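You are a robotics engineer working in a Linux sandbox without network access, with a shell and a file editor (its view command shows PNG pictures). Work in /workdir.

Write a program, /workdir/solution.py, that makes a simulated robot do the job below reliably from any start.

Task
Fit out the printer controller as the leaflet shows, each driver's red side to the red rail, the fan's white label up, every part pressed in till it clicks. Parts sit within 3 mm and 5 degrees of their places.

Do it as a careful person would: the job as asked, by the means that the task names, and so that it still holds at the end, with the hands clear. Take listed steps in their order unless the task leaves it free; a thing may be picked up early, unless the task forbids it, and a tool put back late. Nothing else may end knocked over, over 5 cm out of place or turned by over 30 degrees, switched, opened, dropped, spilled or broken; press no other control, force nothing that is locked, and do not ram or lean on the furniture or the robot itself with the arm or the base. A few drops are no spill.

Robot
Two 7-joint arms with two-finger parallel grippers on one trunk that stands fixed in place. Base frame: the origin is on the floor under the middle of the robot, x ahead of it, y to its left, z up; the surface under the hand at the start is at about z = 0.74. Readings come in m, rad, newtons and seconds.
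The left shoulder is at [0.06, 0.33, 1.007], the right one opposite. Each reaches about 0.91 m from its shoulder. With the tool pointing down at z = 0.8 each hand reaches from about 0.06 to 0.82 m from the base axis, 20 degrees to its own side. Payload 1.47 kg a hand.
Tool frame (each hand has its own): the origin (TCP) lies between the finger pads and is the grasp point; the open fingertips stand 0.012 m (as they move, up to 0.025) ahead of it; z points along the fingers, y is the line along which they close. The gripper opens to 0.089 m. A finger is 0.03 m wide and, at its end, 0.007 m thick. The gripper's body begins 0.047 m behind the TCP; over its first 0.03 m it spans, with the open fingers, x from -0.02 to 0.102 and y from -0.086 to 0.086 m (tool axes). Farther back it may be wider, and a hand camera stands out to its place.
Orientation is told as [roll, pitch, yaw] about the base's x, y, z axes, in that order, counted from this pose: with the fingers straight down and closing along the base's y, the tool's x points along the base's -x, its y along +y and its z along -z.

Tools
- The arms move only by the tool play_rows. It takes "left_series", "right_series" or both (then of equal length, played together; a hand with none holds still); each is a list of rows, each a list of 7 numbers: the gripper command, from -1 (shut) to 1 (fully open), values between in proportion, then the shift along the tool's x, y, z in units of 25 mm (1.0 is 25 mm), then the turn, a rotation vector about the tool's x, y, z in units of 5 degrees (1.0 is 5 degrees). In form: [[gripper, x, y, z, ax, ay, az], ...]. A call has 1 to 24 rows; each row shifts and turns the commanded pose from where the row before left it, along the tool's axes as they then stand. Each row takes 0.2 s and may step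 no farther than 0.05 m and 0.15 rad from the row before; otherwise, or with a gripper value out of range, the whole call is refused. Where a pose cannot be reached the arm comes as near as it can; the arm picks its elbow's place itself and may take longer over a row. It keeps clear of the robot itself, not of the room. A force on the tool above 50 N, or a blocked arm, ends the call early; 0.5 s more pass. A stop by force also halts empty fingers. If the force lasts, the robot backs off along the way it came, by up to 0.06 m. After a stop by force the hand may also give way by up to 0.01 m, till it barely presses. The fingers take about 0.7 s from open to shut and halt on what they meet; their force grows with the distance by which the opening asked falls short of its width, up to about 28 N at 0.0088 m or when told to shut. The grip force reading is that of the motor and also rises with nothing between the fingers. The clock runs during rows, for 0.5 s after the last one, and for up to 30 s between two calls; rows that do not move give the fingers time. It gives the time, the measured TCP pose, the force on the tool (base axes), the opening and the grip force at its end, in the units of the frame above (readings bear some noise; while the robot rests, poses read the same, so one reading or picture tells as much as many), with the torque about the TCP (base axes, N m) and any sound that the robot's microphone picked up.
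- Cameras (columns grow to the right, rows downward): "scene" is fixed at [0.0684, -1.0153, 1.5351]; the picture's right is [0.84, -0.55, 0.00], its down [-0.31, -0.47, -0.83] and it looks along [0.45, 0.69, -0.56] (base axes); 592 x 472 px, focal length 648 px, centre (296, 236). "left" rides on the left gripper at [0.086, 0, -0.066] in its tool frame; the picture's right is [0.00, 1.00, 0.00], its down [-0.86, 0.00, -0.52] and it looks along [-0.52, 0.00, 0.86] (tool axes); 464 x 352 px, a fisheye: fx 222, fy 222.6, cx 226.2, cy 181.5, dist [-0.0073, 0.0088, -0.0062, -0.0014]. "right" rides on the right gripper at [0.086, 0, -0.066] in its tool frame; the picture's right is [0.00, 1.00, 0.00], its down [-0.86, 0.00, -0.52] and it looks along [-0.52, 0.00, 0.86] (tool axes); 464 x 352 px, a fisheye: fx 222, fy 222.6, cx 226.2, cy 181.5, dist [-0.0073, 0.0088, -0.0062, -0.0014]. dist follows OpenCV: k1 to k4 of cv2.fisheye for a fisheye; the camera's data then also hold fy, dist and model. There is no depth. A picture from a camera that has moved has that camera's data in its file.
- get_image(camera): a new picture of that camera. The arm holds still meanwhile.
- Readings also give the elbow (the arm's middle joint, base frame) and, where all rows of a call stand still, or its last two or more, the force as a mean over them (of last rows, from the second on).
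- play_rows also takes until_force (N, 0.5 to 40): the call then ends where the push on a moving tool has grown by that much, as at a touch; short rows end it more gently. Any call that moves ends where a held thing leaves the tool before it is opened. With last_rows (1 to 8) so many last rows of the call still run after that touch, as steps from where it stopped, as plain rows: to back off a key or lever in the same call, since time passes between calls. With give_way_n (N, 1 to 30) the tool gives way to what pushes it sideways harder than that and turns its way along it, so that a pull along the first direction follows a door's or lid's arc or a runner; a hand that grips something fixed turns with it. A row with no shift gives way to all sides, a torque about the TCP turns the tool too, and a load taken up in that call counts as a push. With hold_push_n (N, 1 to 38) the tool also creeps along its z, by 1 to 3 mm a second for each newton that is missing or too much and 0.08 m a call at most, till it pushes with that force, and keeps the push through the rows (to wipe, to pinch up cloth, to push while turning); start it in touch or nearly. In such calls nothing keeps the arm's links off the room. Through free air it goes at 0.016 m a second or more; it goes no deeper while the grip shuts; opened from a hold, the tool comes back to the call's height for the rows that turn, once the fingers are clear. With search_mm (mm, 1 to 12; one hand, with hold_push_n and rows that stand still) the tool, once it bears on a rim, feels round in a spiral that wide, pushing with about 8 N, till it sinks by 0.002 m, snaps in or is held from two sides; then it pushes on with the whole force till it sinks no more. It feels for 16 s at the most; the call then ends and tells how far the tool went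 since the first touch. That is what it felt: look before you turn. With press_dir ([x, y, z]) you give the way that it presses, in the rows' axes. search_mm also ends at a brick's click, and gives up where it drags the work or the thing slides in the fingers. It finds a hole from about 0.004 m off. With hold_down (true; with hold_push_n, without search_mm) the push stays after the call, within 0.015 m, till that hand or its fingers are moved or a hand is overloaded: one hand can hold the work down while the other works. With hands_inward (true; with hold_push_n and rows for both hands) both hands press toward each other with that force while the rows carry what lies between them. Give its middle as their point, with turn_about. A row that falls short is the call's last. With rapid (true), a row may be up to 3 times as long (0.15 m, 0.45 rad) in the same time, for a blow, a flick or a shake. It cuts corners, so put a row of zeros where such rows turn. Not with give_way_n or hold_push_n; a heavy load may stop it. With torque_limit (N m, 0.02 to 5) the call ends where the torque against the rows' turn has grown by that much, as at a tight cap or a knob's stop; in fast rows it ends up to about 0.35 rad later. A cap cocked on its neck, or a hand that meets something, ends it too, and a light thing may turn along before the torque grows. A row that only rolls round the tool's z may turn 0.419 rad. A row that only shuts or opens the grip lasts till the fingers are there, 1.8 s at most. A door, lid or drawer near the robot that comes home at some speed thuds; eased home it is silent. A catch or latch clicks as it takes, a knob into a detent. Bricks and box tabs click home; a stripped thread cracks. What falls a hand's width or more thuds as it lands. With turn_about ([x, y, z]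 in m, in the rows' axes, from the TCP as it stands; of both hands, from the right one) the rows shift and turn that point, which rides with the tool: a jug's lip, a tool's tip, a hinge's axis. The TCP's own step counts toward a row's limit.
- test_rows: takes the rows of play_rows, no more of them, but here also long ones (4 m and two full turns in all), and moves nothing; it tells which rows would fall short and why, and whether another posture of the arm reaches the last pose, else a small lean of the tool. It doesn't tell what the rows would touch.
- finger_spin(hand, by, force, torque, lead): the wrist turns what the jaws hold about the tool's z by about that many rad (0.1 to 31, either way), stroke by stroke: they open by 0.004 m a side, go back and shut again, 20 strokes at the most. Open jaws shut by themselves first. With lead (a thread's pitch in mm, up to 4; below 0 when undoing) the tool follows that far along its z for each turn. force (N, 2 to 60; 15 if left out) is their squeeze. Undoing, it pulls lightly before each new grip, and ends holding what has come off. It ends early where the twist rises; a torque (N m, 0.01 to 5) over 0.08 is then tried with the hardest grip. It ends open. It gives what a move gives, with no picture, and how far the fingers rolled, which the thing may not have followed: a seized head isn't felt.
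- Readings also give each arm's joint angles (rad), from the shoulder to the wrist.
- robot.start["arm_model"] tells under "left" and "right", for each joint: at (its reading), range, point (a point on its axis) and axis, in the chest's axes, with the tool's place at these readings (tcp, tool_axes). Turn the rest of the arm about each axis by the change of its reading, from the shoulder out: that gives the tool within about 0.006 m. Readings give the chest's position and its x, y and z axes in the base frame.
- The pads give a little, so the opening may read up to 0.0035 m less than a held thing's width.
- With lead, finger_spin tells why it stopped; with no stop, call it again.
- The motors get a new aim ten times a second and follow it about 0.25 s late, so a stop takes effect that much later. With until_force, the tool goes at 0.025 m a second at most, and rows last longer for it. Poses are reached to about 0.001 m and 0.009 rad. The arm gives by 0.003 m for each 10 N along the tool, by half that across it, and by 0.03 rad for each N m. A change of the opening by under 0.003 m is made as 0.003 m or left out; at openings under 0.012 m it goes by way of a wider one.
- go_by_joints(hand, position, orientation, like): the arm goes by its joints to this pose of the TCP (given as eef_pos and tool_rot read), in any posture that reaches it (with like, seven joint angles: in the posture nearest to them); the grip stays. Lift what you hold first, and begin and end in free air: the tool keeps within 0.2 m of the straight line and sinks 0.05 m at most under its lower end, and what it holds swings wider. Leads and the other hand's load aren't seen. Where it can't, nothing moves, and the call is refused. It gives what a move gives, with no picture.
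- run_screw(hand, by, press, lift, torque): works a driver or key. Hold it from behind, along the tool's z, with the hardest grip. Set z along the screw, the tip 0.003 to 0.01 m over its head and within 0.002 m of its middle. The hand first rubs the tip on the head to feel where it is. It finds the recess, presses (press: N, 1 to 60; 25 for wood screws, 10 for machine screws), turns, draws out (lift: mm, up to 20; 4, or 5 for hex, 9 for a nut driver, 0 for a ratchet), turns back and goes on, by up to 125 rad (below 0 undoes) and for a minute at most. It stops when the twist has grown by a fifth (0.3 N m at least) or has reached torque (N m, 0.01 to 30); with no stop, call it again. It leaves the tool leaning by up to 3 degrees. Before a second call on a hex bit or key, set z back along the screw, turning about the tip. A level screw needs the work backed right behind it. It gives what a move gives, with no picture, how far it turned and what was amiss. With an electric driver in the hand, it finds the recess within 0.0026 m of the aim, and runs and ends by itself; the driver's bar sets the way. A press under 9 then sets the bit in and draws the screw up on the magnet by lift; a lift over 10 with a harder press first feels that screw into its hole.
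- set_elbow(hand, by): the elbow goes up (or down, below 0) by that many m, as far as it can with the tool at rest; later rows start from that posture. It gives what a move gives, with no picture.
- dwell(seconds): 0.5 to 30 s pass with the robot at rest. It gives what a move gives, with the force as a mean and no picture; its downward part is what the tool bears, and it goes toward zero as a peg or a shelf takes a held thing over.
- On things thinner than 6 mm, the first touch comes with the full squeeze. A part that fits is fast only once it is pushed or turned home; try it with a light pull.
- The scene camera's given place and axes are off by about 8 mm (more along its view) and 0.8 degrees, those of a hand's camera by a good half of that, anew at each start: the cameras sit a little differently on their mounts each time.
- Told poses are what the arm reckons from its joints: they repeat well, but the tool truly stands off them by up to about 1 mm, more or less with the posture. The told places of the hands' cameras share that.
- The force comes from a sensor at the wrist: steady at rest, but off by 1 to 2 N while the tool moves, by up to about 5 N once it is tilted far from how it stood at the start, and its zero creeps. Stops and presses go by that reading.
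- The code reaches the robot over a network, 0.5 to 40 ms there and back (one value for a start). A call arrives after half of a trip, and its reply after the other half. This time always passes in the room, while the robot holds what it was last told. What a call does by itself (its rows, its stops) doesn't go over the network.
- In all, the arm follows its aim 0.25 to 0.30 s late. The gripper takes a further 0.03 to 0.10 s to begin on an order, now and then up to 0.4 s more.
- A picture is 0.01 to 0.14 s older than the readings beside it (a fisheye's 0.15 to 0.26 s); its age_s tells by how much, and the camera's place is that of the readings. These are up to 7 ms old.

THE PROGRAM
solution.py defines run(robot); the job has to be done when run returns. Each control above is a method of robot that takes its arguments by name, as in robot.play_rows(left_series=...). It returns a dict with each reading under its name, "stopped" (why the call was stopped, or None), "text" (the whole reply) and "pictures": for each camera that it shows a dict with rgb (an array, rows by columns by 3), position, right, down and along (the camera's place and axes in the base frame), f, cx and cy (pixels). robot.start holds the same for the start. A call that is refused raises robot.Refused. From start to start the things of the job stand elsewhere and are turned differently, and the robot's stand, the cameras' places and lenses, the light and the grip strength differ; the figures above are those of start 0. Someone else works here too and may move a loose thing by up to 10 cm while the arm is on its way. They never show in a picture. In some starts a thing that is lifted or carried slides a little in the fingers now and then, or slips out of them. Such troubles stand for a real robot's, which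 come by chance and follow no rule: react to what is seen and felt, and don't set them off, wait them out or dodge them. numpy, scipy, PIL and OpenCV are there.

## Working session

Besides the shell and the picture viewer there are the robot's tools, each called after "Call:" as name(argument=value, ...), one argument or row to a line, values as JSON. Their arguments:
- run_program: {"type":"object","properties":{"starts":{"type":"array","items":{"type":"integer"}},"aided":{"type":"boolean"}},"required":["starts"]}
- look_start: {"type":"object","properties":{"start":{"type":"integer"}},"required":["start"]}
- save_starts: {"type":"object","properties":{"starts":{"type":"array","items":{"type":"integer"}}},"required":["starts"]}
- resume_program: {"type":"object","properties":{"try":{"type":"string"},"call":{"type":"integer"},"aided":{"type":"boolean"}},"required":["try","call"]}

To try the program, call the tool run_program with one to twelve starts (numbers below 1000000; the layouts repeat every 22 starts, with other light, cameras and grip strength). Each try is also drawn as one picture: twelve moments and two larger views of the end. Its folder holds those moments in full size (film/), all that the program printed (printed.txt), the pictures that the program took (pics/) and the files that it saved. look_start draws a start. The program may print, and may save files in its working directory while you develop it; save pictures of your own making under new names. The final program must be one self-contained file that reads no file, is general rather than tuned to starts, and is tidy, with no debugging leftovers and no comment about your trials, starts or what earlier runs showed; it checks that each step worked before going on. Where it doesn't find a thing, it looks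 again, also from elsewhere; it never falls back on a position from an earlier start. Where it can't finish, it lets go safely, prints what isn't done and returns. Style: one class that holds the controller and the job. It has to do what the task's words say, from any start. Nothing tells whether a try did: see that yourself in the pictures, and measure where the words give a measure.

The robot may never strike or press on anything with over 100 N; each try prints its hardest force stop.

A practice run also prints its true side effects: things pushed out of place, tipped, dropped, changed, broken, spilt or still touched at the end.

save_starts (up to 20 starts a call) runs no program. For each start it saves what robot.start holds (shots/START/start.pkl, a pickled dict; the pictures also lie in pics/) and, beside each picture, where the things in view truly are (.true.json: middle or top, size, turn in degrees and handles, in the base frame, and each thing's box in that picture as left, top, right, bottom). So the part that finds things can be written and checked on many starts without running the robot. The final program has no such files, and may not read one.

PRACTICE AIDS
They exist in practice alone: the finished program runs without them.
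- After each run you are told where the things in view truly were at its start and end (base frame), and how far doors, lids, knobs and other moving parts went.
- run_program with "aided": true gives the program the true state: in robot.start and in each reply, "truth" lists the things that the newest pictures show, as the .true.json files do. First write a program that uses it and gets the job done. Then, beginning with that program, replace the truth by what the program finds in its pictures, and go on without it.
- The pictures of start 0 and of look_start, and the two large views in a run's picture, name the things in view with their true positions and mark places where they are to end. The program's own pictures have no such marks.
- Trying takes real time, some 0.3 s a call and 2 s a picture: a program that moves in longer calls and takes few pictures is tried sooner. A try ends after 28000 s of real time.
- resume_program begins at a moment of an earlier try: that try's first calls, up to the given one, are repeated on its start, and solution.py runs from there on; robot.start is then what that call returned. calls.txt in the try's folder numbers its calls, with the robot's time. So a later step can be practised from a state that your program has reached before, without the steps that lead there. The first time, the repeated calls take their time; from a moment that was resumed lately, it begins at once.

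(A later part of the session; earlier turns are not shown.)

```bash
cd /workdir; cat src/a_geometry.py src/b_shapes.py
```

```text
"""Fits out the printer controller: drivers, plugs, fuses, wifi module, lid and fan.

Things are found by matching drawn models of the kit against the hand cameras' pictures. A planner
chains grasps that stand each part up and bring it to its socket, where it is pressed till it clicks.
Poses are 4 x 4 matrices in metres; the shapes of the kit and the hand are given in millimetres.
"""
import functools
import itertools
from types import SimpleNamespace as Record

import cv2
import numpy as np
from scipy.spatial.transform import Rotation

MM = 1e-3
DEG = np.pi / 180
X, Y, Z = np.eye(3)
DOWN = np.diag([-1., 1., -1.])
SIDE = {'left': 1, 'right': -1}


# ---------------------------------------------------------------- poses

def rot(vector):
    vector = np.asarray(vector, float)
    return Rotation.from_rotvec(vector.reshape(-1, 3)).as_matrix().reshape(vector.shape + (3,))


def rotvec(T):
    return Rotation.from_matrix(T[..., :3, :3].reshape(-1, 3, 3)).as_rotvec().reshape(T.shape[:-2] + (3,))


def pose(rotation=np.eye(3), position=(0, 0, 0)):
    T = np.zeros(np.broadcast_shapes(np.shape(rotation)[:-2], np.shape(position)[:-1]) + (4, 4))
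    T[..., :3, :3], T[..., :3, 3], T[..., 3, 3] = rotation, position, 1
    return T


def inv(T):
    return np.linalg.inv(T)


def norm(vector):
    return np.linalg.norm(vector, axis=-1)


def put(T, points):
    return np.asarray(points) @ T[:3, :3].T + T[:3, 3]


def twist(x):
    return pose(rot(x[3:]), x[:3])


def untwist(T):
    return np.concatenate([T[..., :3, 3], rotvec(T)], -1)


def turned(angle):
    return pose(rot(np.multiply.outer(angle, Z)))


def shifted(T, offset):
    return pose(T[..., :3, :3], T[..., :3, 3] + offset)


def raised(T, height):
    return shifted(T, np.multiply.outer(height, Z))


def aligning(a, b):
    """The least rotation that brings direction a to direction b."""
    axis = np.cross(a, b)
    angle = np.arctan2(norm(axis), np.dot(a, b))
    return rot(angle * (axis / norm(axis) if norm(axis) > 1e-9 else X))


def levelled(T):
    return pose(aligning(T[:3, 2], Z) @ T[:3, :3], T[:3, 3])


def between(A, B, share):
    share = np.asarray(share)[..., None]
    return pose(A[:3, :3] @ rot(share * rotvec(inv(A) @ B)), A[:3, 3] + share * (B - A)[:3, 3])


def tilt(T):
    return np.arccos(np.clip(T[..., 2, 2], -1, 1))


def lean(tool):
    return np.pi - tilt(tool)


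def grid(*axes):
    return np.stack(np.meshgrid(*axes, indexing='ij'), -1).reshape(-1, len(axes))


# ---------------------------------------------------------------- arms

def arm_model(start, hand):
    data = start['arm_model'][hand]
    chest = pose(np.transpose(start['chest axes']), start['chest position'])
    axes = np.array(data['axis']) @ chest[:3, :3].T
    return Record(side=SIDE[hand], at=np.array(data['at']), limits=np.array(data['range']).T,
                  points=put(chest, data['point']), axes=axes / norm(axes)[:, None],
                  tool=chest @ pose(np.transpose(data['tool_axes']), data['tcp']))


def forward(arm, joints):
    """Tool poses and Jacobians (turns weighed as 0.3 m a radian) for rows of joint angles."""
    turns = rot((joints - arm.at)[..., None] * arm.axes)
    links = pose(turns, arm.points - np.einsum('njab,jb->nja', turns, arm.points))
    for j in range(1, 7):
        links[:, j] = links[:, j - 1] @ links[:, j]
    tools = links[:, 6] @ arm.tool
    axes = np.einsum('njab,jb->nja', links[..., :3, :3], arm.axes)
    points = np.einsum('njab,jb->nja', links[..., :3, :3], arm.points) + links[..., :3, 3]
    jacobian = np.concatenate([np.cross(axes, tools[:, None, :3, 3] - points), .3 * axes], -1)
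    return tools, jacobian.transpose(0, 2, 1)


def postures(arm, tools, near=None):
    """Elbow-up joint angles for tool poses, and how awkward each is (infinite when out of reach)."""
    wrist = tools[:, :3, 3] - .27 * tools[:, :3, 2] - arm.points[0]
    azimuth = np.arctan2(wrist[:, 1], wrist[:, 0])
    joints = np.tile([0, .3, 0, 1.6, 0, 1.3, 0.], (len(tools), 1))
    joints[:, 0] = np.clip(-arm.side * azimuth, -1.6, 1.6)
    roll = rotvec(inv(forward(arm, joints)[0]) @ tools)
    joints[:, 6] = roll @ (arm.axes[6] @ arm.tool[:3, :3])
    if near is not None:
        joints[:] = near
    for step in range(22):
        reached, jacobian = forward(arm, joints)
        error = np.c_[(tools - reached)[:, :3, 3], .3 * rotvec(tools @ inv(reached))]
        square = jacobian @ jacobian.transpose(0, 2, 1)
        wish = -joints * [0, 0, .4, 0, 0, 0, 0] * (step < 16)
        rest = error[..., None] - jacobian @ wish[..., None]
        change = wish + (jacobian.transpose(0, 2, 1) @ np.linalg.solve(square + 1e-4 * np.eye(6), rest))[..., 0]
        change /= np.maximum(1, abs(change).max(1, keepdims=True) / .5)
        joints = np.clip(joints + change, *(arm.limits + [[.1], [-.1]]))
    room = np.minimum(joints - arm.limits[0], arm.limits[1] - joints).min(1)
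    agility = np.sqrt(abs(np.linalg.eigvalsh(square)[:, 0]))
    cost = (.03 / np.maximum(agility, 1e-3)) ** 2 + 2 * np.maximum(0, .45 - room) + .05 * abs(joints[:, 4])
    body = wrist + arm.points[0]
    across = np.maximum(-body[:, 1] * arm.side, 0)
    free = (norm(body[:, :2]) > .24) & (norm(wrist[:, :2]) > .2) & (body[:, 0] > .1 + .45 * across) & (across < .3)
    return joints, np.where((norm(error) < .3 * MM) & (agility > .025) & (joints[:, 3] > .2) & free, cost, np.inf)


# ---------------------------------------------------------------- shapes of the kit and the hand

PALETTE = {
    'table': (.46, .54, .49), 'wood': (.63, .58, .46), 'grey': (.28, .28, .26), 'black': (.13, .13, .12),
    'dark': (.15, .19, .15), 'pins': (.24, .21, .13), 'silver': (.43, .44, .43), 'white': (.66, .66, .62),
    'pcb': (.12, .27, .18), 'green': (.19, .51, .28), 'blue': (.16, .34, .6), 'yellow': (.6, .49, .13),
    'red': (.58, .17, .14), 'orange': (.64, .39, .11), 'purple': (.34, .25, .4),
}
MATERIAL = {name: number for number, name in enumerate(PALETTE)}


def span(length, middle=0):
    return middle - length / 2, middle + length / 2


def box(material, x, y, z, cuts=(), solid=True):
    """A box, less what lies beyond the planes in cuts (normal, point). Paint is not solid."""
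    low, high = np.sort([x, y, z], 1).T
    planes = [np.c_[np.r_[np.eye(3), -np.eye(3)], np.r_[high, -low]]]
    planes += [[np.r_[normal, np.dot(normal, point)] / norm(normal)] for normal, point in cuts]
    return Record(material=material, planes=np.vstack(planes) * [1, 1, 1, MM], low=low * MM, high=high * MM, solid=solid)


def disc(material, axis, middle, radius, extent, solid=False):
    spans = [span(2 * radius, c) for c in middle]
    spans.insert(axis, extent)
    normals = [np.insert([np.cos(a), np.sin(a)], axis, 0) for a in DEG * np.array([30, 60, 120, 150, 210, 240, 300, 330])]
    return box(material, *spans, [(n, np.insert(np.array(middle, float), axis, 0) + radius * n) for n in normals], solid)


def frame(material, middle, inner, wall, z, bevel=0, rail=None):
    """Four walls round an opening; rail is the material of the wall on the -x side."""
    (x, y), (a, b), walls = middle, np.divide(inner, 2), []
    for s in (-1, 1):
        cut_x = [((-s, 0, 1), (x + s * a, 0, z[1] - bevel))] if bevel else []
        cut_y = [((0, -s, 1), (0, y + s * b, z[1] - bevel))] if bevel else []
        walls += [box(rail if rail and s < 0 else material, (x + s * a, x + s * (a + wall)), span(2 * (b + wall), y), z, cut_x),
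                  box(material, span(2 * (a + bevel), x), (y + s * b, y + s * (b + wall)), z, cut_y)]
    return walls


def model(solids):
    low, high = np.array([s.low for s in solids]), np.array([s.high for s in solids])
    counts = [len(s.planes) for s in solids]
    hard = np.array([s.solid for s in solids])
    corners = (low[:, None] + grid(*[(0, 1)] * 3) * (high - low)[:, None])[hard]
    return Record(planes=np.vstack([s.planes for s in solids]), first=np.r_[0, np.cumsum(counts)],
                  materials=np.repeat([MATERIAL[s.material] for s in solids], counts), corners=corners,
                  points=low[:, None] + grid(*[(0, .5, 1)] * 3) * (high - low)[:, None],
                  middle=(low[hard].min(0) + high[hard].max(0)) / 2, size=high[hard].max(0) - low[hard].min(0))


DRIVER_SOCKETS = [(-52 + 26 * i, 25) for i in range(5)]
PLUG_SOCKETS = [(-60 + 27 * i, -27) for i in range(3)]
FUSE_SOCKETS = [(24, -29), (57, -29)]
WIFI_SOCKET = (52, -3)
HOLDERS = {'plug holder': [(135, 25), (185, 25), (235, 25)], 'fuse holder': [(-130, -105), (-180, -105)],
           'wifi holder': [(-235, -105)]}
BOARD = np.array([660, 280, 12]) * MM
CASE_RIM = 9.9
LID_TOP = 28


def case_model():
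    solids = frame('grey', (0, 0), (164.3, 104.4), 1.9, (-10.5, CASE_RIM))
    solids += [box('grey', span(166), span(106), (-10.5, -8.5)), box('pcb', span(154.3), span(94.3), (-1.6, 0)),
               box('black', span(13.5, -5), span(13.5, -7), (0, 1.7))]
    solids += [disc('silver', 2, (-62 + 11 * i, -6), 3.1, (0, 5.2), True) for i in range(4)]
    solids += frame('white', WIFI_SOCKET, (20.6, 2.4), 3.1, (0, 7.9), 1.2)
    for (x, y), colour in zip(DRIVER_SOCKETS, ['blue'] * 3 + ['yellow'] * 2):
        solids += frame('black', (x, y), (13.6, 19.2), 3.05, (0, 8), 1.4, 'red')
        solids.append(box(colour, span(19.3, x), span(6.3, 8.85), (0, .1), solid=False))
    for x, y in PLUG_SOCKETS:
        solids += frame('green', (x, y), (14.3, 8.3), 3.2, (0, 8.9), 1.3)
        solids.append(box('pcb', span(14.3, x), span(8.3, y), (0, .1), solid=False))
    for (x, y), colour in zip(FUSE_SOCKETS, ('red', 'blue')):
        solids += frame('black', (x, y), (15.1, 2.3), 3.05, (0, 7.8), 1.2)
        solids += [box(colour, span(21, x), span(6.4, -40.2), (0, .1), solid=False),
                   box('black', span(15.1, x), span(2.3, y), (0, .1), solid=False)]
    return model(solids)


def holder_model(inner):
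    return model(frame('grey', (0, 0), inner, 3.2, (0, 8.5), .8) + [box('wood', span(inner[0]), span(inner[1]), (0, .1), solid=False)])


def driver_model(colour):
    return model([box('pins', span(13.2), span(18.8), (0, 5.9)), box(colour, span(15.1), span(20.6), (5.65, 8.9)),
                  box('red', (-8.2, -4.5), span(20.7), (5.45, 9.4)), box('black', (4.5, 8.2), span(20.7), (5.45, 9.4)),
                  box(colour, span(10.7), span(13.9), (5.9, 22.3))])


def plug_model():
    solids = [box('green', span(13.8), span(7.85), (0, 9.2)), box('green', span(17.3), span(12.7), (8.2, 22.6))]
    for s in (-1, 1):
        solids += [disc('dark', 1, (s * 4.05, 15.9), 2, span(16)),
                   box('dark', span(4.3, s * 4.1), span(4.2), (21.6, 22.7), solid=False)]
    return model(solids)


def fuse_model(colour):
    return model([box('silver', span(14.4), span(1.8), (0, 7.3)), box(colour, span(18.8), span(4.8), (6.3, 18.8))])


def wifi_model():
    return model([box('black', span(20), span(2), (0, 11.9)), box('purple', span(24.4), span(1.8), (10, 28)),
                  box('silver', span(16.2), span(5.2), (13.5, 21.2)), box('black', span(24.4), span(4.8), (7.6, 11.9))])


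def lid_model():
    solids = [box('orange', span(168), span(108), (0, LID_TOP)), box('orange', span(160), span(100), (-6, 0)),
              disc('dark', 2, (0, 0), 16.4, (27, 28.1))]
    solids += frame('orange', (0, 0), (40.8, 40.8), 3, (27, 38), 1)
    solids += [box('dark', span(1.5, s * (40 + 7 * i)), span(60), (27, 28.1), solid=False) for s in (-1, 1) for i in range(6)]
    return model(solids)


def fan_model():
    return model([box('black', span(40), span(40), (0, 19.9)), disc('black', 2, (0, 0), 17.9, (1, 19.95)),
                  disc('white', 2, (0, 0), 7.7, (1, 20.1))])


def tip_reach(width):
    """How far the fingertips stand ahead of the TCP at an opening (mm)."""
    return np.sqrt(55 ** 2 - ((width - 17) / 2) ** 2) - 29.9


def finger_model(width):
    tip, a, solids = tip_reach(width), width / 2, []
    for s in (-1, 1):
        for half, y, z in ((14.7, (a, a + 2.2), (tip - 39.2, tip - 1.6)), (15.5, (a + 2.2, a + 7.2), (tip - 40.2, tip))):
            bevels = [((k, 0, 1), (k * (half - 2.4), 0, z[1])) for k in (-1, 1)]
            solids.append(box('black', span(2 * half), np.multiply(s, y), z, bevels))
        solids += [box('black', span(15.2), (s * (a + 6), s * (a + 14)), (tip - 50, tip - 12)),
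                   disc('black', 0, (s * (a + 10.9), tip - 46.3), 5.15, span(27.9))]
    return model(solids)


def shell(boxes, step):
    """Points on the faces of boxes (mm)."""
    points = []
    for spans in boxes:
        low, high = np.sort(spans, 1).T
        inside = grid(*[np.linspace(a, b, int(np.ceil((b - a) / step)) + 1) for a, b in zip(low, high)])
        points.append(inside[(np.isclose(inside, low) | np.isclose(inside, high)).any(1)])
    return np.vstack(points) * MM


@functools.lru_cache(None)
def hand_outline(width, opening):
    """Points on the fingers, as they sweep from opening to width, and on the rest of the hand."""
    tip, a, b = tip_reach(width), width / 2, opening / 2
    fingers = [(span(30), (s * (a + 1), s * (b + 7.2)), (tip - 24, tip)) for s in (-1, 1)]
    fingers += [(span(15.2), (s * (b + 10), s * (b + 14)), (tip - 24, tip - 12)) for s in (-1, 1)]
    body = [(span(24), (s * (a + 4), s * (b + 12)), (tip - 42, tip - 26)) for s in (-1, 1)]
    body += [(span(30), span(2 * b + 44), (-47, tip - 44)), (span(40), span(2 * b + 84), (-77, -44)),
             (span(76), span(104), (-130, -68)), ((-58, -35), span(32), (-120, -83)), ((35, 109), span(44), (-105, -60))]
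    return shell(fingers, 4.5), np.r_[shell(body, 15), shell([(span(100), span(110), (-320, -130))], 50)]


def kind(shape, colour, rests, turns=2, sockets=(), slack=None, holder=None, perch=0.):
    """rests: the directions that may point up on a flat top; turns: the order of its symmetry;
    slack: the tilt (degrees) from which it falls upright; perch: its height when it stands in its holder."""
    return Record(model=shape, colour=MATERIAL[colour], rests=[np.divide(up, norm(up)) for up in rests], turns=turns,
                  sockets=sockets, slack=slack, holder=holder, perch=perch * MM, large=shape.size[0] > .1,
                  hull=shell([np.transpose([shape.middle - shape.size / 2, shape.middle + shape.size / 2]) / MM], 12),
                  groups=None, stances=None)


DRIVER_RESTS = [Z, (1, 0, -.225), (-1, 0, -.225), (0, 1, -.265), (0, -1, -.265), -Z]
KINDS = {
    'case': kind(case_model(), 'pcb', [Z], 1),
    'blue driver': kind(driver_model('blue'), 'blue', DRIVER_RESTS, 1, DRIVER_SOCKETS[:3], slack=18),
    'yellow driver': kind(driver_model('yellow'), 'yellow', DRIVER_RESTS, 1, DRIVER_SOCKETS[3:], slack=18),
    'plug': kind(plug_model(), 'green', [Z, Y, X, -Z], 2, PLUG_SOCKETS, slack=6),
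    'red fuse': kind(fuse_model('red'), 'red', [Y, X, -Z], 2, FUSE_SOCKETS[:1], holder='fuse holder', perch=2),
    'blue fuse': kind(fuse_model('blue'), 'blue', [Y, X, -Z], 2, FUSE_SOCKETS[1:], holder='fuse holder', perch=2),
    'wifi module': kind(wifi_model(), 'purple', [Y, X], 2, [WIFI_SOCKET], holder='wifi holder', perch=1),
    'lid': kind(lid_model(), 'orange', [Z], 2, [(0, 0)]),
    'fan': kind(fan_model(), 'black', [Z, X, -Z], 4, [(0, 0)]),
    'plug holder': kind(holder_model((15.3, 9.3)), 'grey', [Z]),
    'fuse holder': kind(holder_model((15.9, 3.3)), 'grey', [Z]),
    'wifi holder': kind(holder_model((21.9, 3.4)), 'grey', [Z]),
}
PARTS = [name for name in KINDS if KINDS[name].sockets]


def same_colour(name):
    return [other for other in KINDS if KINDS[other].colour == KINDS[name].colour]


def resting(shape, rotation, place):
    """Poses in which the shape's middle lies over place and its lowest corner at place's height."""
    offset = rotation @ shape.middle
    offset[..., 2] = (rotation[..., 2, :] @ shape.corners.reshape(-1, 3).T).min(-1)
    return pose(rotation, place - offset)
```

```bash
cd /workdir; cat src/c_vision.py src/d_grasps.py src/e_robot.py
```

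```text
# ---------------------------------------------------------------- drawing models into fisheye pictures

def distorted(lens, angle):
    square, k = np.minimum(angle * angle, 2.2), lens.dist
    return 1 + square * (k[0] + square * (k[1] + square * (k[2] + square * k[3])))


def project(lens, points):
    radius = np.hypot(points[..., 0], points[..., 1]) + 1e-12
    angle = np.arctan2(radius, points[..., 2])
    return lens.centre + lens.focal * points[..., :2] * (angle * distorted(lens, angle) / radius)[..., None]


def unproject(lens, pixels):
    flat = (pixels - lens.centre) / lens.focal
    radius = angle = norm(flat) + 1e-12
    for _ in range(6):
        angle = radius / distorted(lens, angle)
    return np.concatenate([flat * (np.sin(angle) / radius)[..., None], np.cos(angle)[..., None]], -1)


def lens_model(picture):
    """The lens, with the ray of each pixel and of four scattered samples in each pixel."""
    lens = Record(centre=np.array([picture['cx'], picture['cy']]), focal=np.array([picture['f'], picture['fy']]),
                  dist=picture['dist'], size=np.array(picture['rgb'].shape[1::-1]), rays={})
    for fine in (1, 2):
        pixels = np.mgrid[:lens.size[0] * fine, :lens.size[1] * fine].T + .5
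        pixels += np.random.default_rng(0).uniform(-.5, .5, pixels.shape) * (fine - 1)
        lens.rays[fine] = np.stack([np.float32(unproject(lens, row / fine - .5).T) for row in pixels], 1)
    return lens


def window(lens, points, margin):
    pixels = project(lens, points).reshape(-1, 2)
    return np.clip(np.r_[pixels.min(0) - margin, pixels.max(0) + margin + 2], 0, np.tile(lens.size, 2)).astype(int)


def crop(image, area):
    return image[area[1]:area[3], area[0]:area[2]]


def render(lens, items, area, fine=1):
    """For (shape, pose in the camera) items: each sample's face number (0: none) and inverse distance."""
    x0, y0, x1, y1 = area * fine
    rays = lens.rays[fine][:, y0:y1, x0:x1]
    near, faces, base = np.zeros(rays.shape[1:], np.float32), np.zeros(rays.shape[1:], np.int32), 1
    for shape, T in items:
        normals = shape.planes[:, :3] @ T[:3, :3].T
        offsets = shape.planes[:, 3] + normals @ T[:3, 3]
        planes = (normals / offsets[:, None]).astype(np.float32)
        pixels = (project(lens, put(T, shape.points)) + .5) * fine - [x0, y0]
        low, high = pixels.min(1), pixels.max(1)
        pad = 1 + .03 * (high - low).max(1, keepdims=True)
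        bounds = np.clip(np.c_[low - pad, high + pad + 1], 0, [x1 - x0, y1 - y0] * 2).astype(int)
        for i in np.flatnonzero((bounds[:, 2:] > bounds[:, :2]).all(1)):
            a, b, c, d = bounds[i]
            ids = np.arange(shape.first[i], shape.first[i + 1])
            front = offsets[ids] < 0
            if front.any():
                crossing = (planes[ids] @ rays[:, b:d, a:c].reshape(3, -1)).reshape(-1, d - b, c - a)
                entry = crossing[front].min(0)
                hit = (entry > crossing[~front].max(0)) & (entry > near[b:d, a:c])
                near[b:d, a:c][hit] = entry[hit]
                faces[b:d, a:c][hit] = base + ids[front][crossing[front][:, hit].argmin(0)]
        base += len(shape.planes)
    return faces, near


def blur(image, sigma):
    return cv2.GaussianBlur(image, (0, 0), sigma, borderType=cv2.BORDER_REPLICATE)


def band(image, sigma):
    return blur(image, sigma) - blur(image, 3 * sigma + 1.5)


def halve(image):
    return cv2.resize(image, None, fx=.5, fy=.5, interpolation=cv2.INTER_AREA)


def paint(seen, faces):
    """The picture redrawn with one colour for each face, on a smooth backdrop."""
    flat = faces.ravel()
    count = np.maximum(np.bincount(flat), 1)[:, None]
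    free = halve((faces == 0).astype(np.float32))
    weight = (blur(free, .8) ** 6 + 1e-9)[..., None]
    backdrop = (blur(seen * weight, 2) + .01 * blur(seen * weight, 6)) / (blur(weight, 2) + .01 * blur(weight, 6))[..., None]
    colours, missing = 0, seen
    for _ in range(3):
        samples = cv2.resize(missing, None, fx=2, fy=2, interpolation=cv2.INTER_NEAREST).reshape(-1, 3)
        colours = np.clip(colours + np.transpose([np.bincount(flat, c) for c in samples.T]) / count, 0, None)
        colours[0] = 0
        drawn = halve(colours.astype(np.float32)[faces]) + backdrop * free[..., None]
        missing = seen - blur(drawn, .6)
    return drawn


def edge_equations(view, items, sigma):
    """Normal equations for the twist of the first item that brings its edges onto those in the picture."""
    lens, (shape, T) = view.lens, items[0]
    area = window(lens, put(T, shape.points), 6 + 2 * sigma)
    if min(area[2:] - area[:2]) < 8:
        return np.zeros((6, 6)), np.zeros(6)
    seen = crop(view.image, area)
    faces, near = render(lens, items, area, 2)
    drawn = band(paint(seen, faces), np.hypot(sigma, .5))
    edges = cv2.morphologyEx(faces.astype(np.float32), cv2.MORPH_GRADIENT, np.ones((2, 2))) > 0
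    reach = np.ones((2 * int(2 * sigma + 1.6) + 1,) * 2, np.uint8)
    foremost = cv2.dilate(near * edges, reach)[::2, ::2]
    own = cv2.dilate(near * (edges & (faces <= len(shape.planes))), reach)[::2, ::2]
    v, u = np.nonzero((own > 0) & (own >= foremost))
    residual = (band(seen, sigma) - drawn)[v, u]
    slope = np.stack([cv2.Sobel(drawn, cv2.CV_32F, 1 - k, k, scale=1 / 8)[v, u] for k in (0, 1)], -1)
    steep = np.sqrt((slope ** 2).sum((1, 2)))
    weight = 1 / (1 + (norm(residual) / (.02 + .5 * sigma * steep)) ** 2) / (.03 + steep)
    points = lens.rays[1][:, v + area[1], u + area[0]].T / own[v, u, None]
    flow = np.stack([project(lens, points + 1e-5 * axis) - project(lens, points) for axis in T[:3, :3].T], -1) / 1e-5
    jacobian = -slope @ np.concatenate([flow, np.cross(put(inv(T), points)[:, None], flow)], -1)
    weighted = (jacobian * weight[:, None, None]).reshape(-1, 6)
    return weighted.T @ jacobian.reshape(-1, 6), weighted.T @ residual.ravel()


def misfit(view, items, area):
    """How much of the detail in an area of the picture the items leave unexplained."""
    seen = crop(view.image, area)
    drawn = paint(seen, render(view.lens, items, area, 2)[0])
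    return np.log1p((norm(band(seen, .8) - band(drawn, .95)) / .015) ** 2).sum()


def align(sights, T, pivot, spread, blurs=(2.5, 2, 1.5, 1.2, 1, .7, .7, .7)):
    """Refines a pose on the edges in (view, world-to-camera, shape, other items) sights.
    spread tells how far the thing may shift along (mm) and turn about (degrees) the pivot's axes."""
    local = inv(pivot) @ T
    back = inv(local)
    adjoint = np.block([[back[:3, :3], np.cross(back[:3, 3], back[:3, :3].T).T], [np.zeros((3, 3)), back[:3, :3]]])
    stiffness, move = np.diag((2 / np.multiply(spread, np.repeat([MM, DEG], 3))) ** 2), np.eye(4)
    for sigma in blurs:
        equations = [edge_equations(view, [(shape, to_camera @ pivot @ move @ local), *others], sigma)
                     for view, to_camera, shape, others in sights]
        matrix, vector = map(sum, zip(*equations))
        step = np.linalg.solve(adjoint.T @ matrix @ adjoint + stiffness, 1.2 * adjoint.T @ vector - stiffness @ untwist(move))
        move = move @ twist(step)
    return pivot @ move @ local


# ---------------------------------------------------------------- colours

LEVELS, UNIT = 40, 40


def colour_table():
    """Log likelihood of each colour under each material, over a range of shade and glare."""
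    colours = (grid(*[np.arange(LEVELS) + .5] * 3) / LEVELS).astype(np.float32) ** 2
    table = np.full((len(PALETTE), len(colours)), .05, np.float32)
    shades = {.4: .08, .55: .12, .7: .17, .85: .2, 1: .2, 1.15: .15, 1.35: .08}
    glares = {0: .7, .07: .15, .16: .09, .3: .04, .5: .02}
    for row, base in zip(table, PALETTE.values()):
        for (shade, a), (glare, b) in itertools.product(shades.items(), glares.items()):
            middle = np.minimum(np.multiply(base, shade), 1) * (1 - glare) + .9 * glare
            sigma = .012 + .04 * middle.max()
            away = colours - middle.astype(np.float32)
            square = (away ** 2).sum(1) - .75 * (away @ (middle / norm(middle))) ** 2
            row += a * b * np.exp(-square / (2 * sigma ** 2)) / (31.5 * sigma ** 3)
    return np.log(table)


def colour_codes(image):
    return np.minimum(np.sqrt(image) * LEVELS, LEVELS - 1).astype(np.int32) @ np.array([LEVELS ** 2, LEVELS, 1], np.int32)


def match(sights, shape, T, offsets, samples=200):
    """The colour evidence for a shape at a pose moved by each of the offsets, and the area (mm2) it is summed over."""
    middle, total, seen = put(T, shape.middle), np.zeros(len(offsets)), 1
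    for sight in sights:
        lens, to_camera, evidence = sight.lens, sight.to_camera, sight.evidence
        area = window(lens, put(to_camera @ T, shape.points), 1)
        faces, near = render(lens, [(shape, to_camera @ T)], area)
        v, u = np.nonzero(faces)
        stride = len(v) // samples + 1
        v, u = v[::stride], u[::stride]
        shifts = np.rint(project(lens, put(to_camera, middle + offsets)) - project(lens, put(to_camera, middle))).astype(int)
        rows = np.clip(v + area[1] + shifts[:, 1:], 0, lens.size[1] - 1)
        columns = np.clip(u + area[0] + shifts[:, :1], 0, lens.size[0] - 1)
        areas = (near[v, u] * lens.focal[0] * MM) ** -2 * stride / len(sights)
        total += evidence[shape.materials[faces[v, u] - 1], rows, columns] @ np.float32(areas / UNIT)
        seen += sight.clear[v + area[1], u + area[0]] @ areas
    return total, seen


# ---------------------------------------------------------------- grasps

def pad_contact(face):
    """For each place of a pad's tip over a depth raster of 0.5 mm: the level it meets and the area (mm2) it touches."""
    level = cv2.dilate(face, np.ones((73, 61), np.uint8), anchor=(30, 72))
    area = np.zeros_like(face)
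    for height in np.unique(face)[1:]:
        touched = cv2.boxFilter(np.float32(face > height - .35), -1, (61, 73), anchor=(30, 72), normalize=False,
                                borderType=cv2.BORDER_CONSTANT)
        area[level == height] = touched[level == height] / 4
    near = np.ones((5, 5), np.uint8)
    return level, cv2.erode(area, near) * (cv2.dilate(level, near) - cv2.erode(level, near) < .4)


def grasp_groups(shape):
    """The ways to pinch a shape that hold with an error of 1 mm, grouped by the tool's turn and the width."""
    low, high, middle = shape.corners[:, 0] / MM, shape.corners[:, 7] / MM, shape.middle / MM
    half = int(min(norm(shape.size) / MM / 2, 36)) + 14
    steps, groups = np.arange(-half, half + .1, .5), []
    for axis, closing in enumerate(np.eye(3)):
        others = [k for k in range(3) if k != axis]
        narrow = high[:, axis] - low[:, axis] < 80
        opening = max(high[narrow, axis].max() - low[narrow, axis].min() + 4.5, 12.5)
        for angle in np.arange(0, 360, 5) * DEG:
            along = rot(angle * closing) @ (Y if axis == 2 else -Z)
            across = np.cross(closing, along)
            raster = middle + steps[:, None, None] * along + steps[:, None] * across
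            inside = np.all([(raster[..., k, None] >= low[:, k]) & (raster[..., k, None] <= high[:, k]) for k in others], 0)
            (a, area_a), (b, area_b) = (pad_contact(np.float32(np.where(inside, side, -99).max(-1)))
                                        for side in (high[:, axis], -low[:, axis]))
            raster[..., axis] = (a - b) / 2
            depth = steps[inside.any((1, 2))].max() + 4
            keep = np.ix_(np.flatnonzero(steps < depth)[::2], np.flatnonzero(steps % 1.5 == 0))
            widths, areas, places = np.round(a + b)[keep], np.minimum(area_a, area_b)[keep], raster[keep]
            for rounded in np.unique(widths[(areas > 4) & (widths < 80) & (widths > (axis == 2) * (opening - 6))]):
                chosen = (widths == rounded) & (areas > 4)
                width = float((a + b)[keep][chosen].max())
                groups += [Record(turn=np.transpose([s * across, s * closing, along]), width=width, opening=opening,
                                  places=(places[chosen] - tip_reach(width) * along) * MM, cost=14 / areas[chosen] + (width < 4))
                           for s in (1, -1)]
    return groups

# ---------------------------------------------------------------- the robot and the job

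TABLE = .74
MAP_CORNER, MAP_SIZE = np.array([.1, -.75]), (1050, 1500)
TILE = 3
TILES = np.dstack([*(np.indices(np.floor_divide(MAP_SIZE, TILE)) * TILE * MM + (MAP_CORNER + MM)[:, None, None]),
                   np.full(np.floor_divide(MAP_SIZE, TILE), TABLE + BOARD[2])])
STEEPEST, REACH = 61 * DEG, .69
YAWS, PITCHES = np.arange(0, 360, 15) * DEG, np.arange(-60, 61, 7.5) * DEG
RESTING, FREE = (6, 6, .5, .3, .3, 20), (6, 6, 6, 20, 20, 20)


def cells(points):
    index = np.clip(((points[..., :2] - MAP_CORNER) / MM + .5).astype(int), 0, np.subtract(MAP_SIZE, 1))
    return index[..., 0], index[..., 1]


def clearance(heights, tools, points):
    """For each tool pose, how far the lowest of the points is above the height map."""
    world = points @ tools[:, :3, :3].transpose(0, 2, 1) + tools[:, None, :3, 3]
    return (world[..., 2] - heights[cells(world)]).min(1, initial=1)


def gaps(heights, places, points):
    """Like clearance, for one set of points moved to each of the places; without a map, above a height of 0."""
    if heights is None:
        return places[:, 2] + points[:, 2].min()
    rows, columns = cells(places)
    index = (rows * MAP_SIZE[1] + columns)[:, None] + np.rint(points[:, :2] / MM).astype(int) @ [MAP_SIZE[1], 1]
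    return places[:, 2] + (np.float32(points[:, 2]) - heights.take(index, mode='clip')).min(1)


def widened(heights, margin):
    return cv2.dilate(heights, np.ones((2 * margin + 1,) * 2, np.uint8))


def narrowed(mask, margin):
    return cv2.erode(mask, np.ones((2 * margin + 1,) * 2, np.uint8))


def stamped(ground, things):
    """A height map with the things' solids put on it."""
    heights = np.zeros_like(ground)
    solids = [corners for thing in things for corners in put(thing.pose, thing.kind.model.corners)]
    for corners in sorted(solids, key=lambda corners: corners[:, 2].max()):
        cv2.fillConvexPoly(heights, cv2.convexHull(np.int32(np.transpose(cells(corners)[::-1]))), corners[:, 2].max())
    return np.maximum(heights, ground)


class Fitter:
    def __init__(self, robot):
        self.robot, self.reading = robot, robot.start
        self.arms = {hand: arm_model(robot.start, hand) for hand in SIDE}
        self.lenses = {hand: lens_model(robot.start['pictures'][hand]) for hand in SIDE}
        self.mounts, self.opening, self.parked = {}, {}, set()
        for hand in SIDE:
            picture = robot.start['pictures'][hand]
            camera = pose(np.transpose([picture[key] for key in ('right', 'down', 'along')]), picture['position'])
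            self.mounts[hand] = inv(self.tool(hand)) @ camera
            self.opening[hand] = self.width(hand)
        self.gains, self.likelihood = dict.fromkeys(SIDE, 1.), colour_table()
        self.ground = np.full(MAP_SIZE, TABLE + .07, np.float32)
        self.board = self.table = self.held = None
        self.clicked = False
        self.things, self.load, self.efforts = [], np.zeros((0, 3)), {}

    # ------------------------------------------------------------ moving

    def tool(self, hand):
        turn = Rotation.from_euler('xyz', self.reading[hand + '_tool_rot']).as_matrix()
        return pose(turn @ DOWN, self.reading[hand + '_eef_pos'])

    def joints(self, hand):
        return np.array(self.reading[hand + '_joint angles'])

    def width(self, hand):
        return self.reading[hand + '_width'] / MM

    def call(self, control, **arguments):
        self.reading = getattr(self.robot, control)(**arguments)
        self.clicked |= 'snap' in str(self.reading.get('heard'))
        return not self.reading['stopped']

    def play(self, hand, steps, **options):
        """Plays twists of the tool as rows; false if the call was stopped."""
        grip = np.clip(self.opening[hand] / 44.5 - 1, -1, 1)
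        rows = np.c_[np.full(len(steps), grip), steps / np.repeat([.025, 5 * DEG], 3)].tolist()
        return all(self.call('play_rows', **{hand + '_series': rows[i:i + 24]}, **options) for i in range(0, len(rows), 24))

    def grip(self, hand, opening):
        self.opening[hand] = opening
        self.play(hand, np.zeros((3, 6)))

    def line(self, hand, target, pace=.03, settle=2, **options):
        """Moves the tool straight to target; false if it was stopped on the way."""
        start = self.tool(hand)
        way = untwist(inv(start) @ target)
        count = int(max(norm(way[:3]) / pace, norm(way[3:]) / .12)) + 1
        poses = between(start, target, np.linspace(0, 1, count + 1))
        return self.play(hand, np.r_[untwist(inv(poses[:-1]) @ poses[1:]), np.zeros((settle, 6))], **options)

    def swing(self, hand, target, joints):
        angles = Rotation.from_matrix(target[:3, :3] @ DOWN).as_euler('xyz')
        try:
            return self.call('go_by_joints', hand=hand, position=target[:3, 3].tolist(), orientation=angles.tolist(),
                             like=joints.tolist())
        except self.robot.Refused as refusal:
            self.note('refused', refusal)
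            return False

    def arrived(self, hand, target, within=2 * MM):
        return norm(untwist(inv(self.tool(hand)) @ target) * [1, 1, 1, .08, .08, .08]) < within

    def travel(self, hand, target, detour=False):
        """Brings the tool to a pose in free air by joints, rising first as far as the way requires."""
        arm, heights = self.arms[hand], self.airspace()
        opening = round(self.width(hand))
        points = np.r_[(*hand_outline(opening, opening), self.load)]
        ends, share = np.array([self.tool(hand), target]), np.linspace(0, 1, 21)
        lowest = (ends[:, 2, :3] @ points.T).min(1) + ends[:, 2, 3]
        self.parked.discard(hand)
        routes = [] if detour else [(TABLE + level, 0) for level in (0, .05, .07, .09, .12, .15)]
        for level, fold in routes + [(TABLE + level, .4) for level in (.12, .15, .2)]:
            first, last = raised(ends, np.maximum(level - lowest, 0))
            start = postures(arm, first[None], self.joints(hand))[0][0] if level > lowest[0] else self.joints(hand)
            (goal,), (cost,) = postures(arm, last[None])
            path = start + np.outer(share, goal - start) + np.outer(1 - abs(2 * share - 1), [0, -fold, 0, 0, 0, 0, 0])
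            tools = forward(arm, path)[0]
            margin = .006 + .025 * min(1, abs(goal - start).max()) * np.sin(np.pi * share)
            if np.isfinite(cost) and (clearance(heights, tools, points) > margin).all():
                break
        else:
            return False
        if level > lowest[0] and not self.line(hand, first, settle=0):
            return False
        stray = norm(tools[:, :3, 3] - between(first, last, share)[:, :3, 3]).max()
        split = fold or stray > .12 or tools[:, 2, 3].min() < min(first[2, 3], last[2, 3]) - .035
        if not all(self.swing(hand, *leg) for leg in [(tools[10], path[10])] * bool(split) + [(last, goal)]):
            return not (detour or self.reading['stopped']) and self.travel(hand, target, True)
        return self.line(hand, target) and self.arrived(hand, target, 3 * MM)

    def park(self, hand):
        if hand not in self.parked:
            side = SIDE[hand]
            self.travel(hand, pose(rot(side * 130 * DEG * Z) @ DOWN, [.33, .56 * side, 1.06]))
            self.parked.add(hand)

    def take_up(self, hand):
        """Clears the way for one hand by parking the other."""
        self.park('left' if hand == 'right' else 'right')
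```

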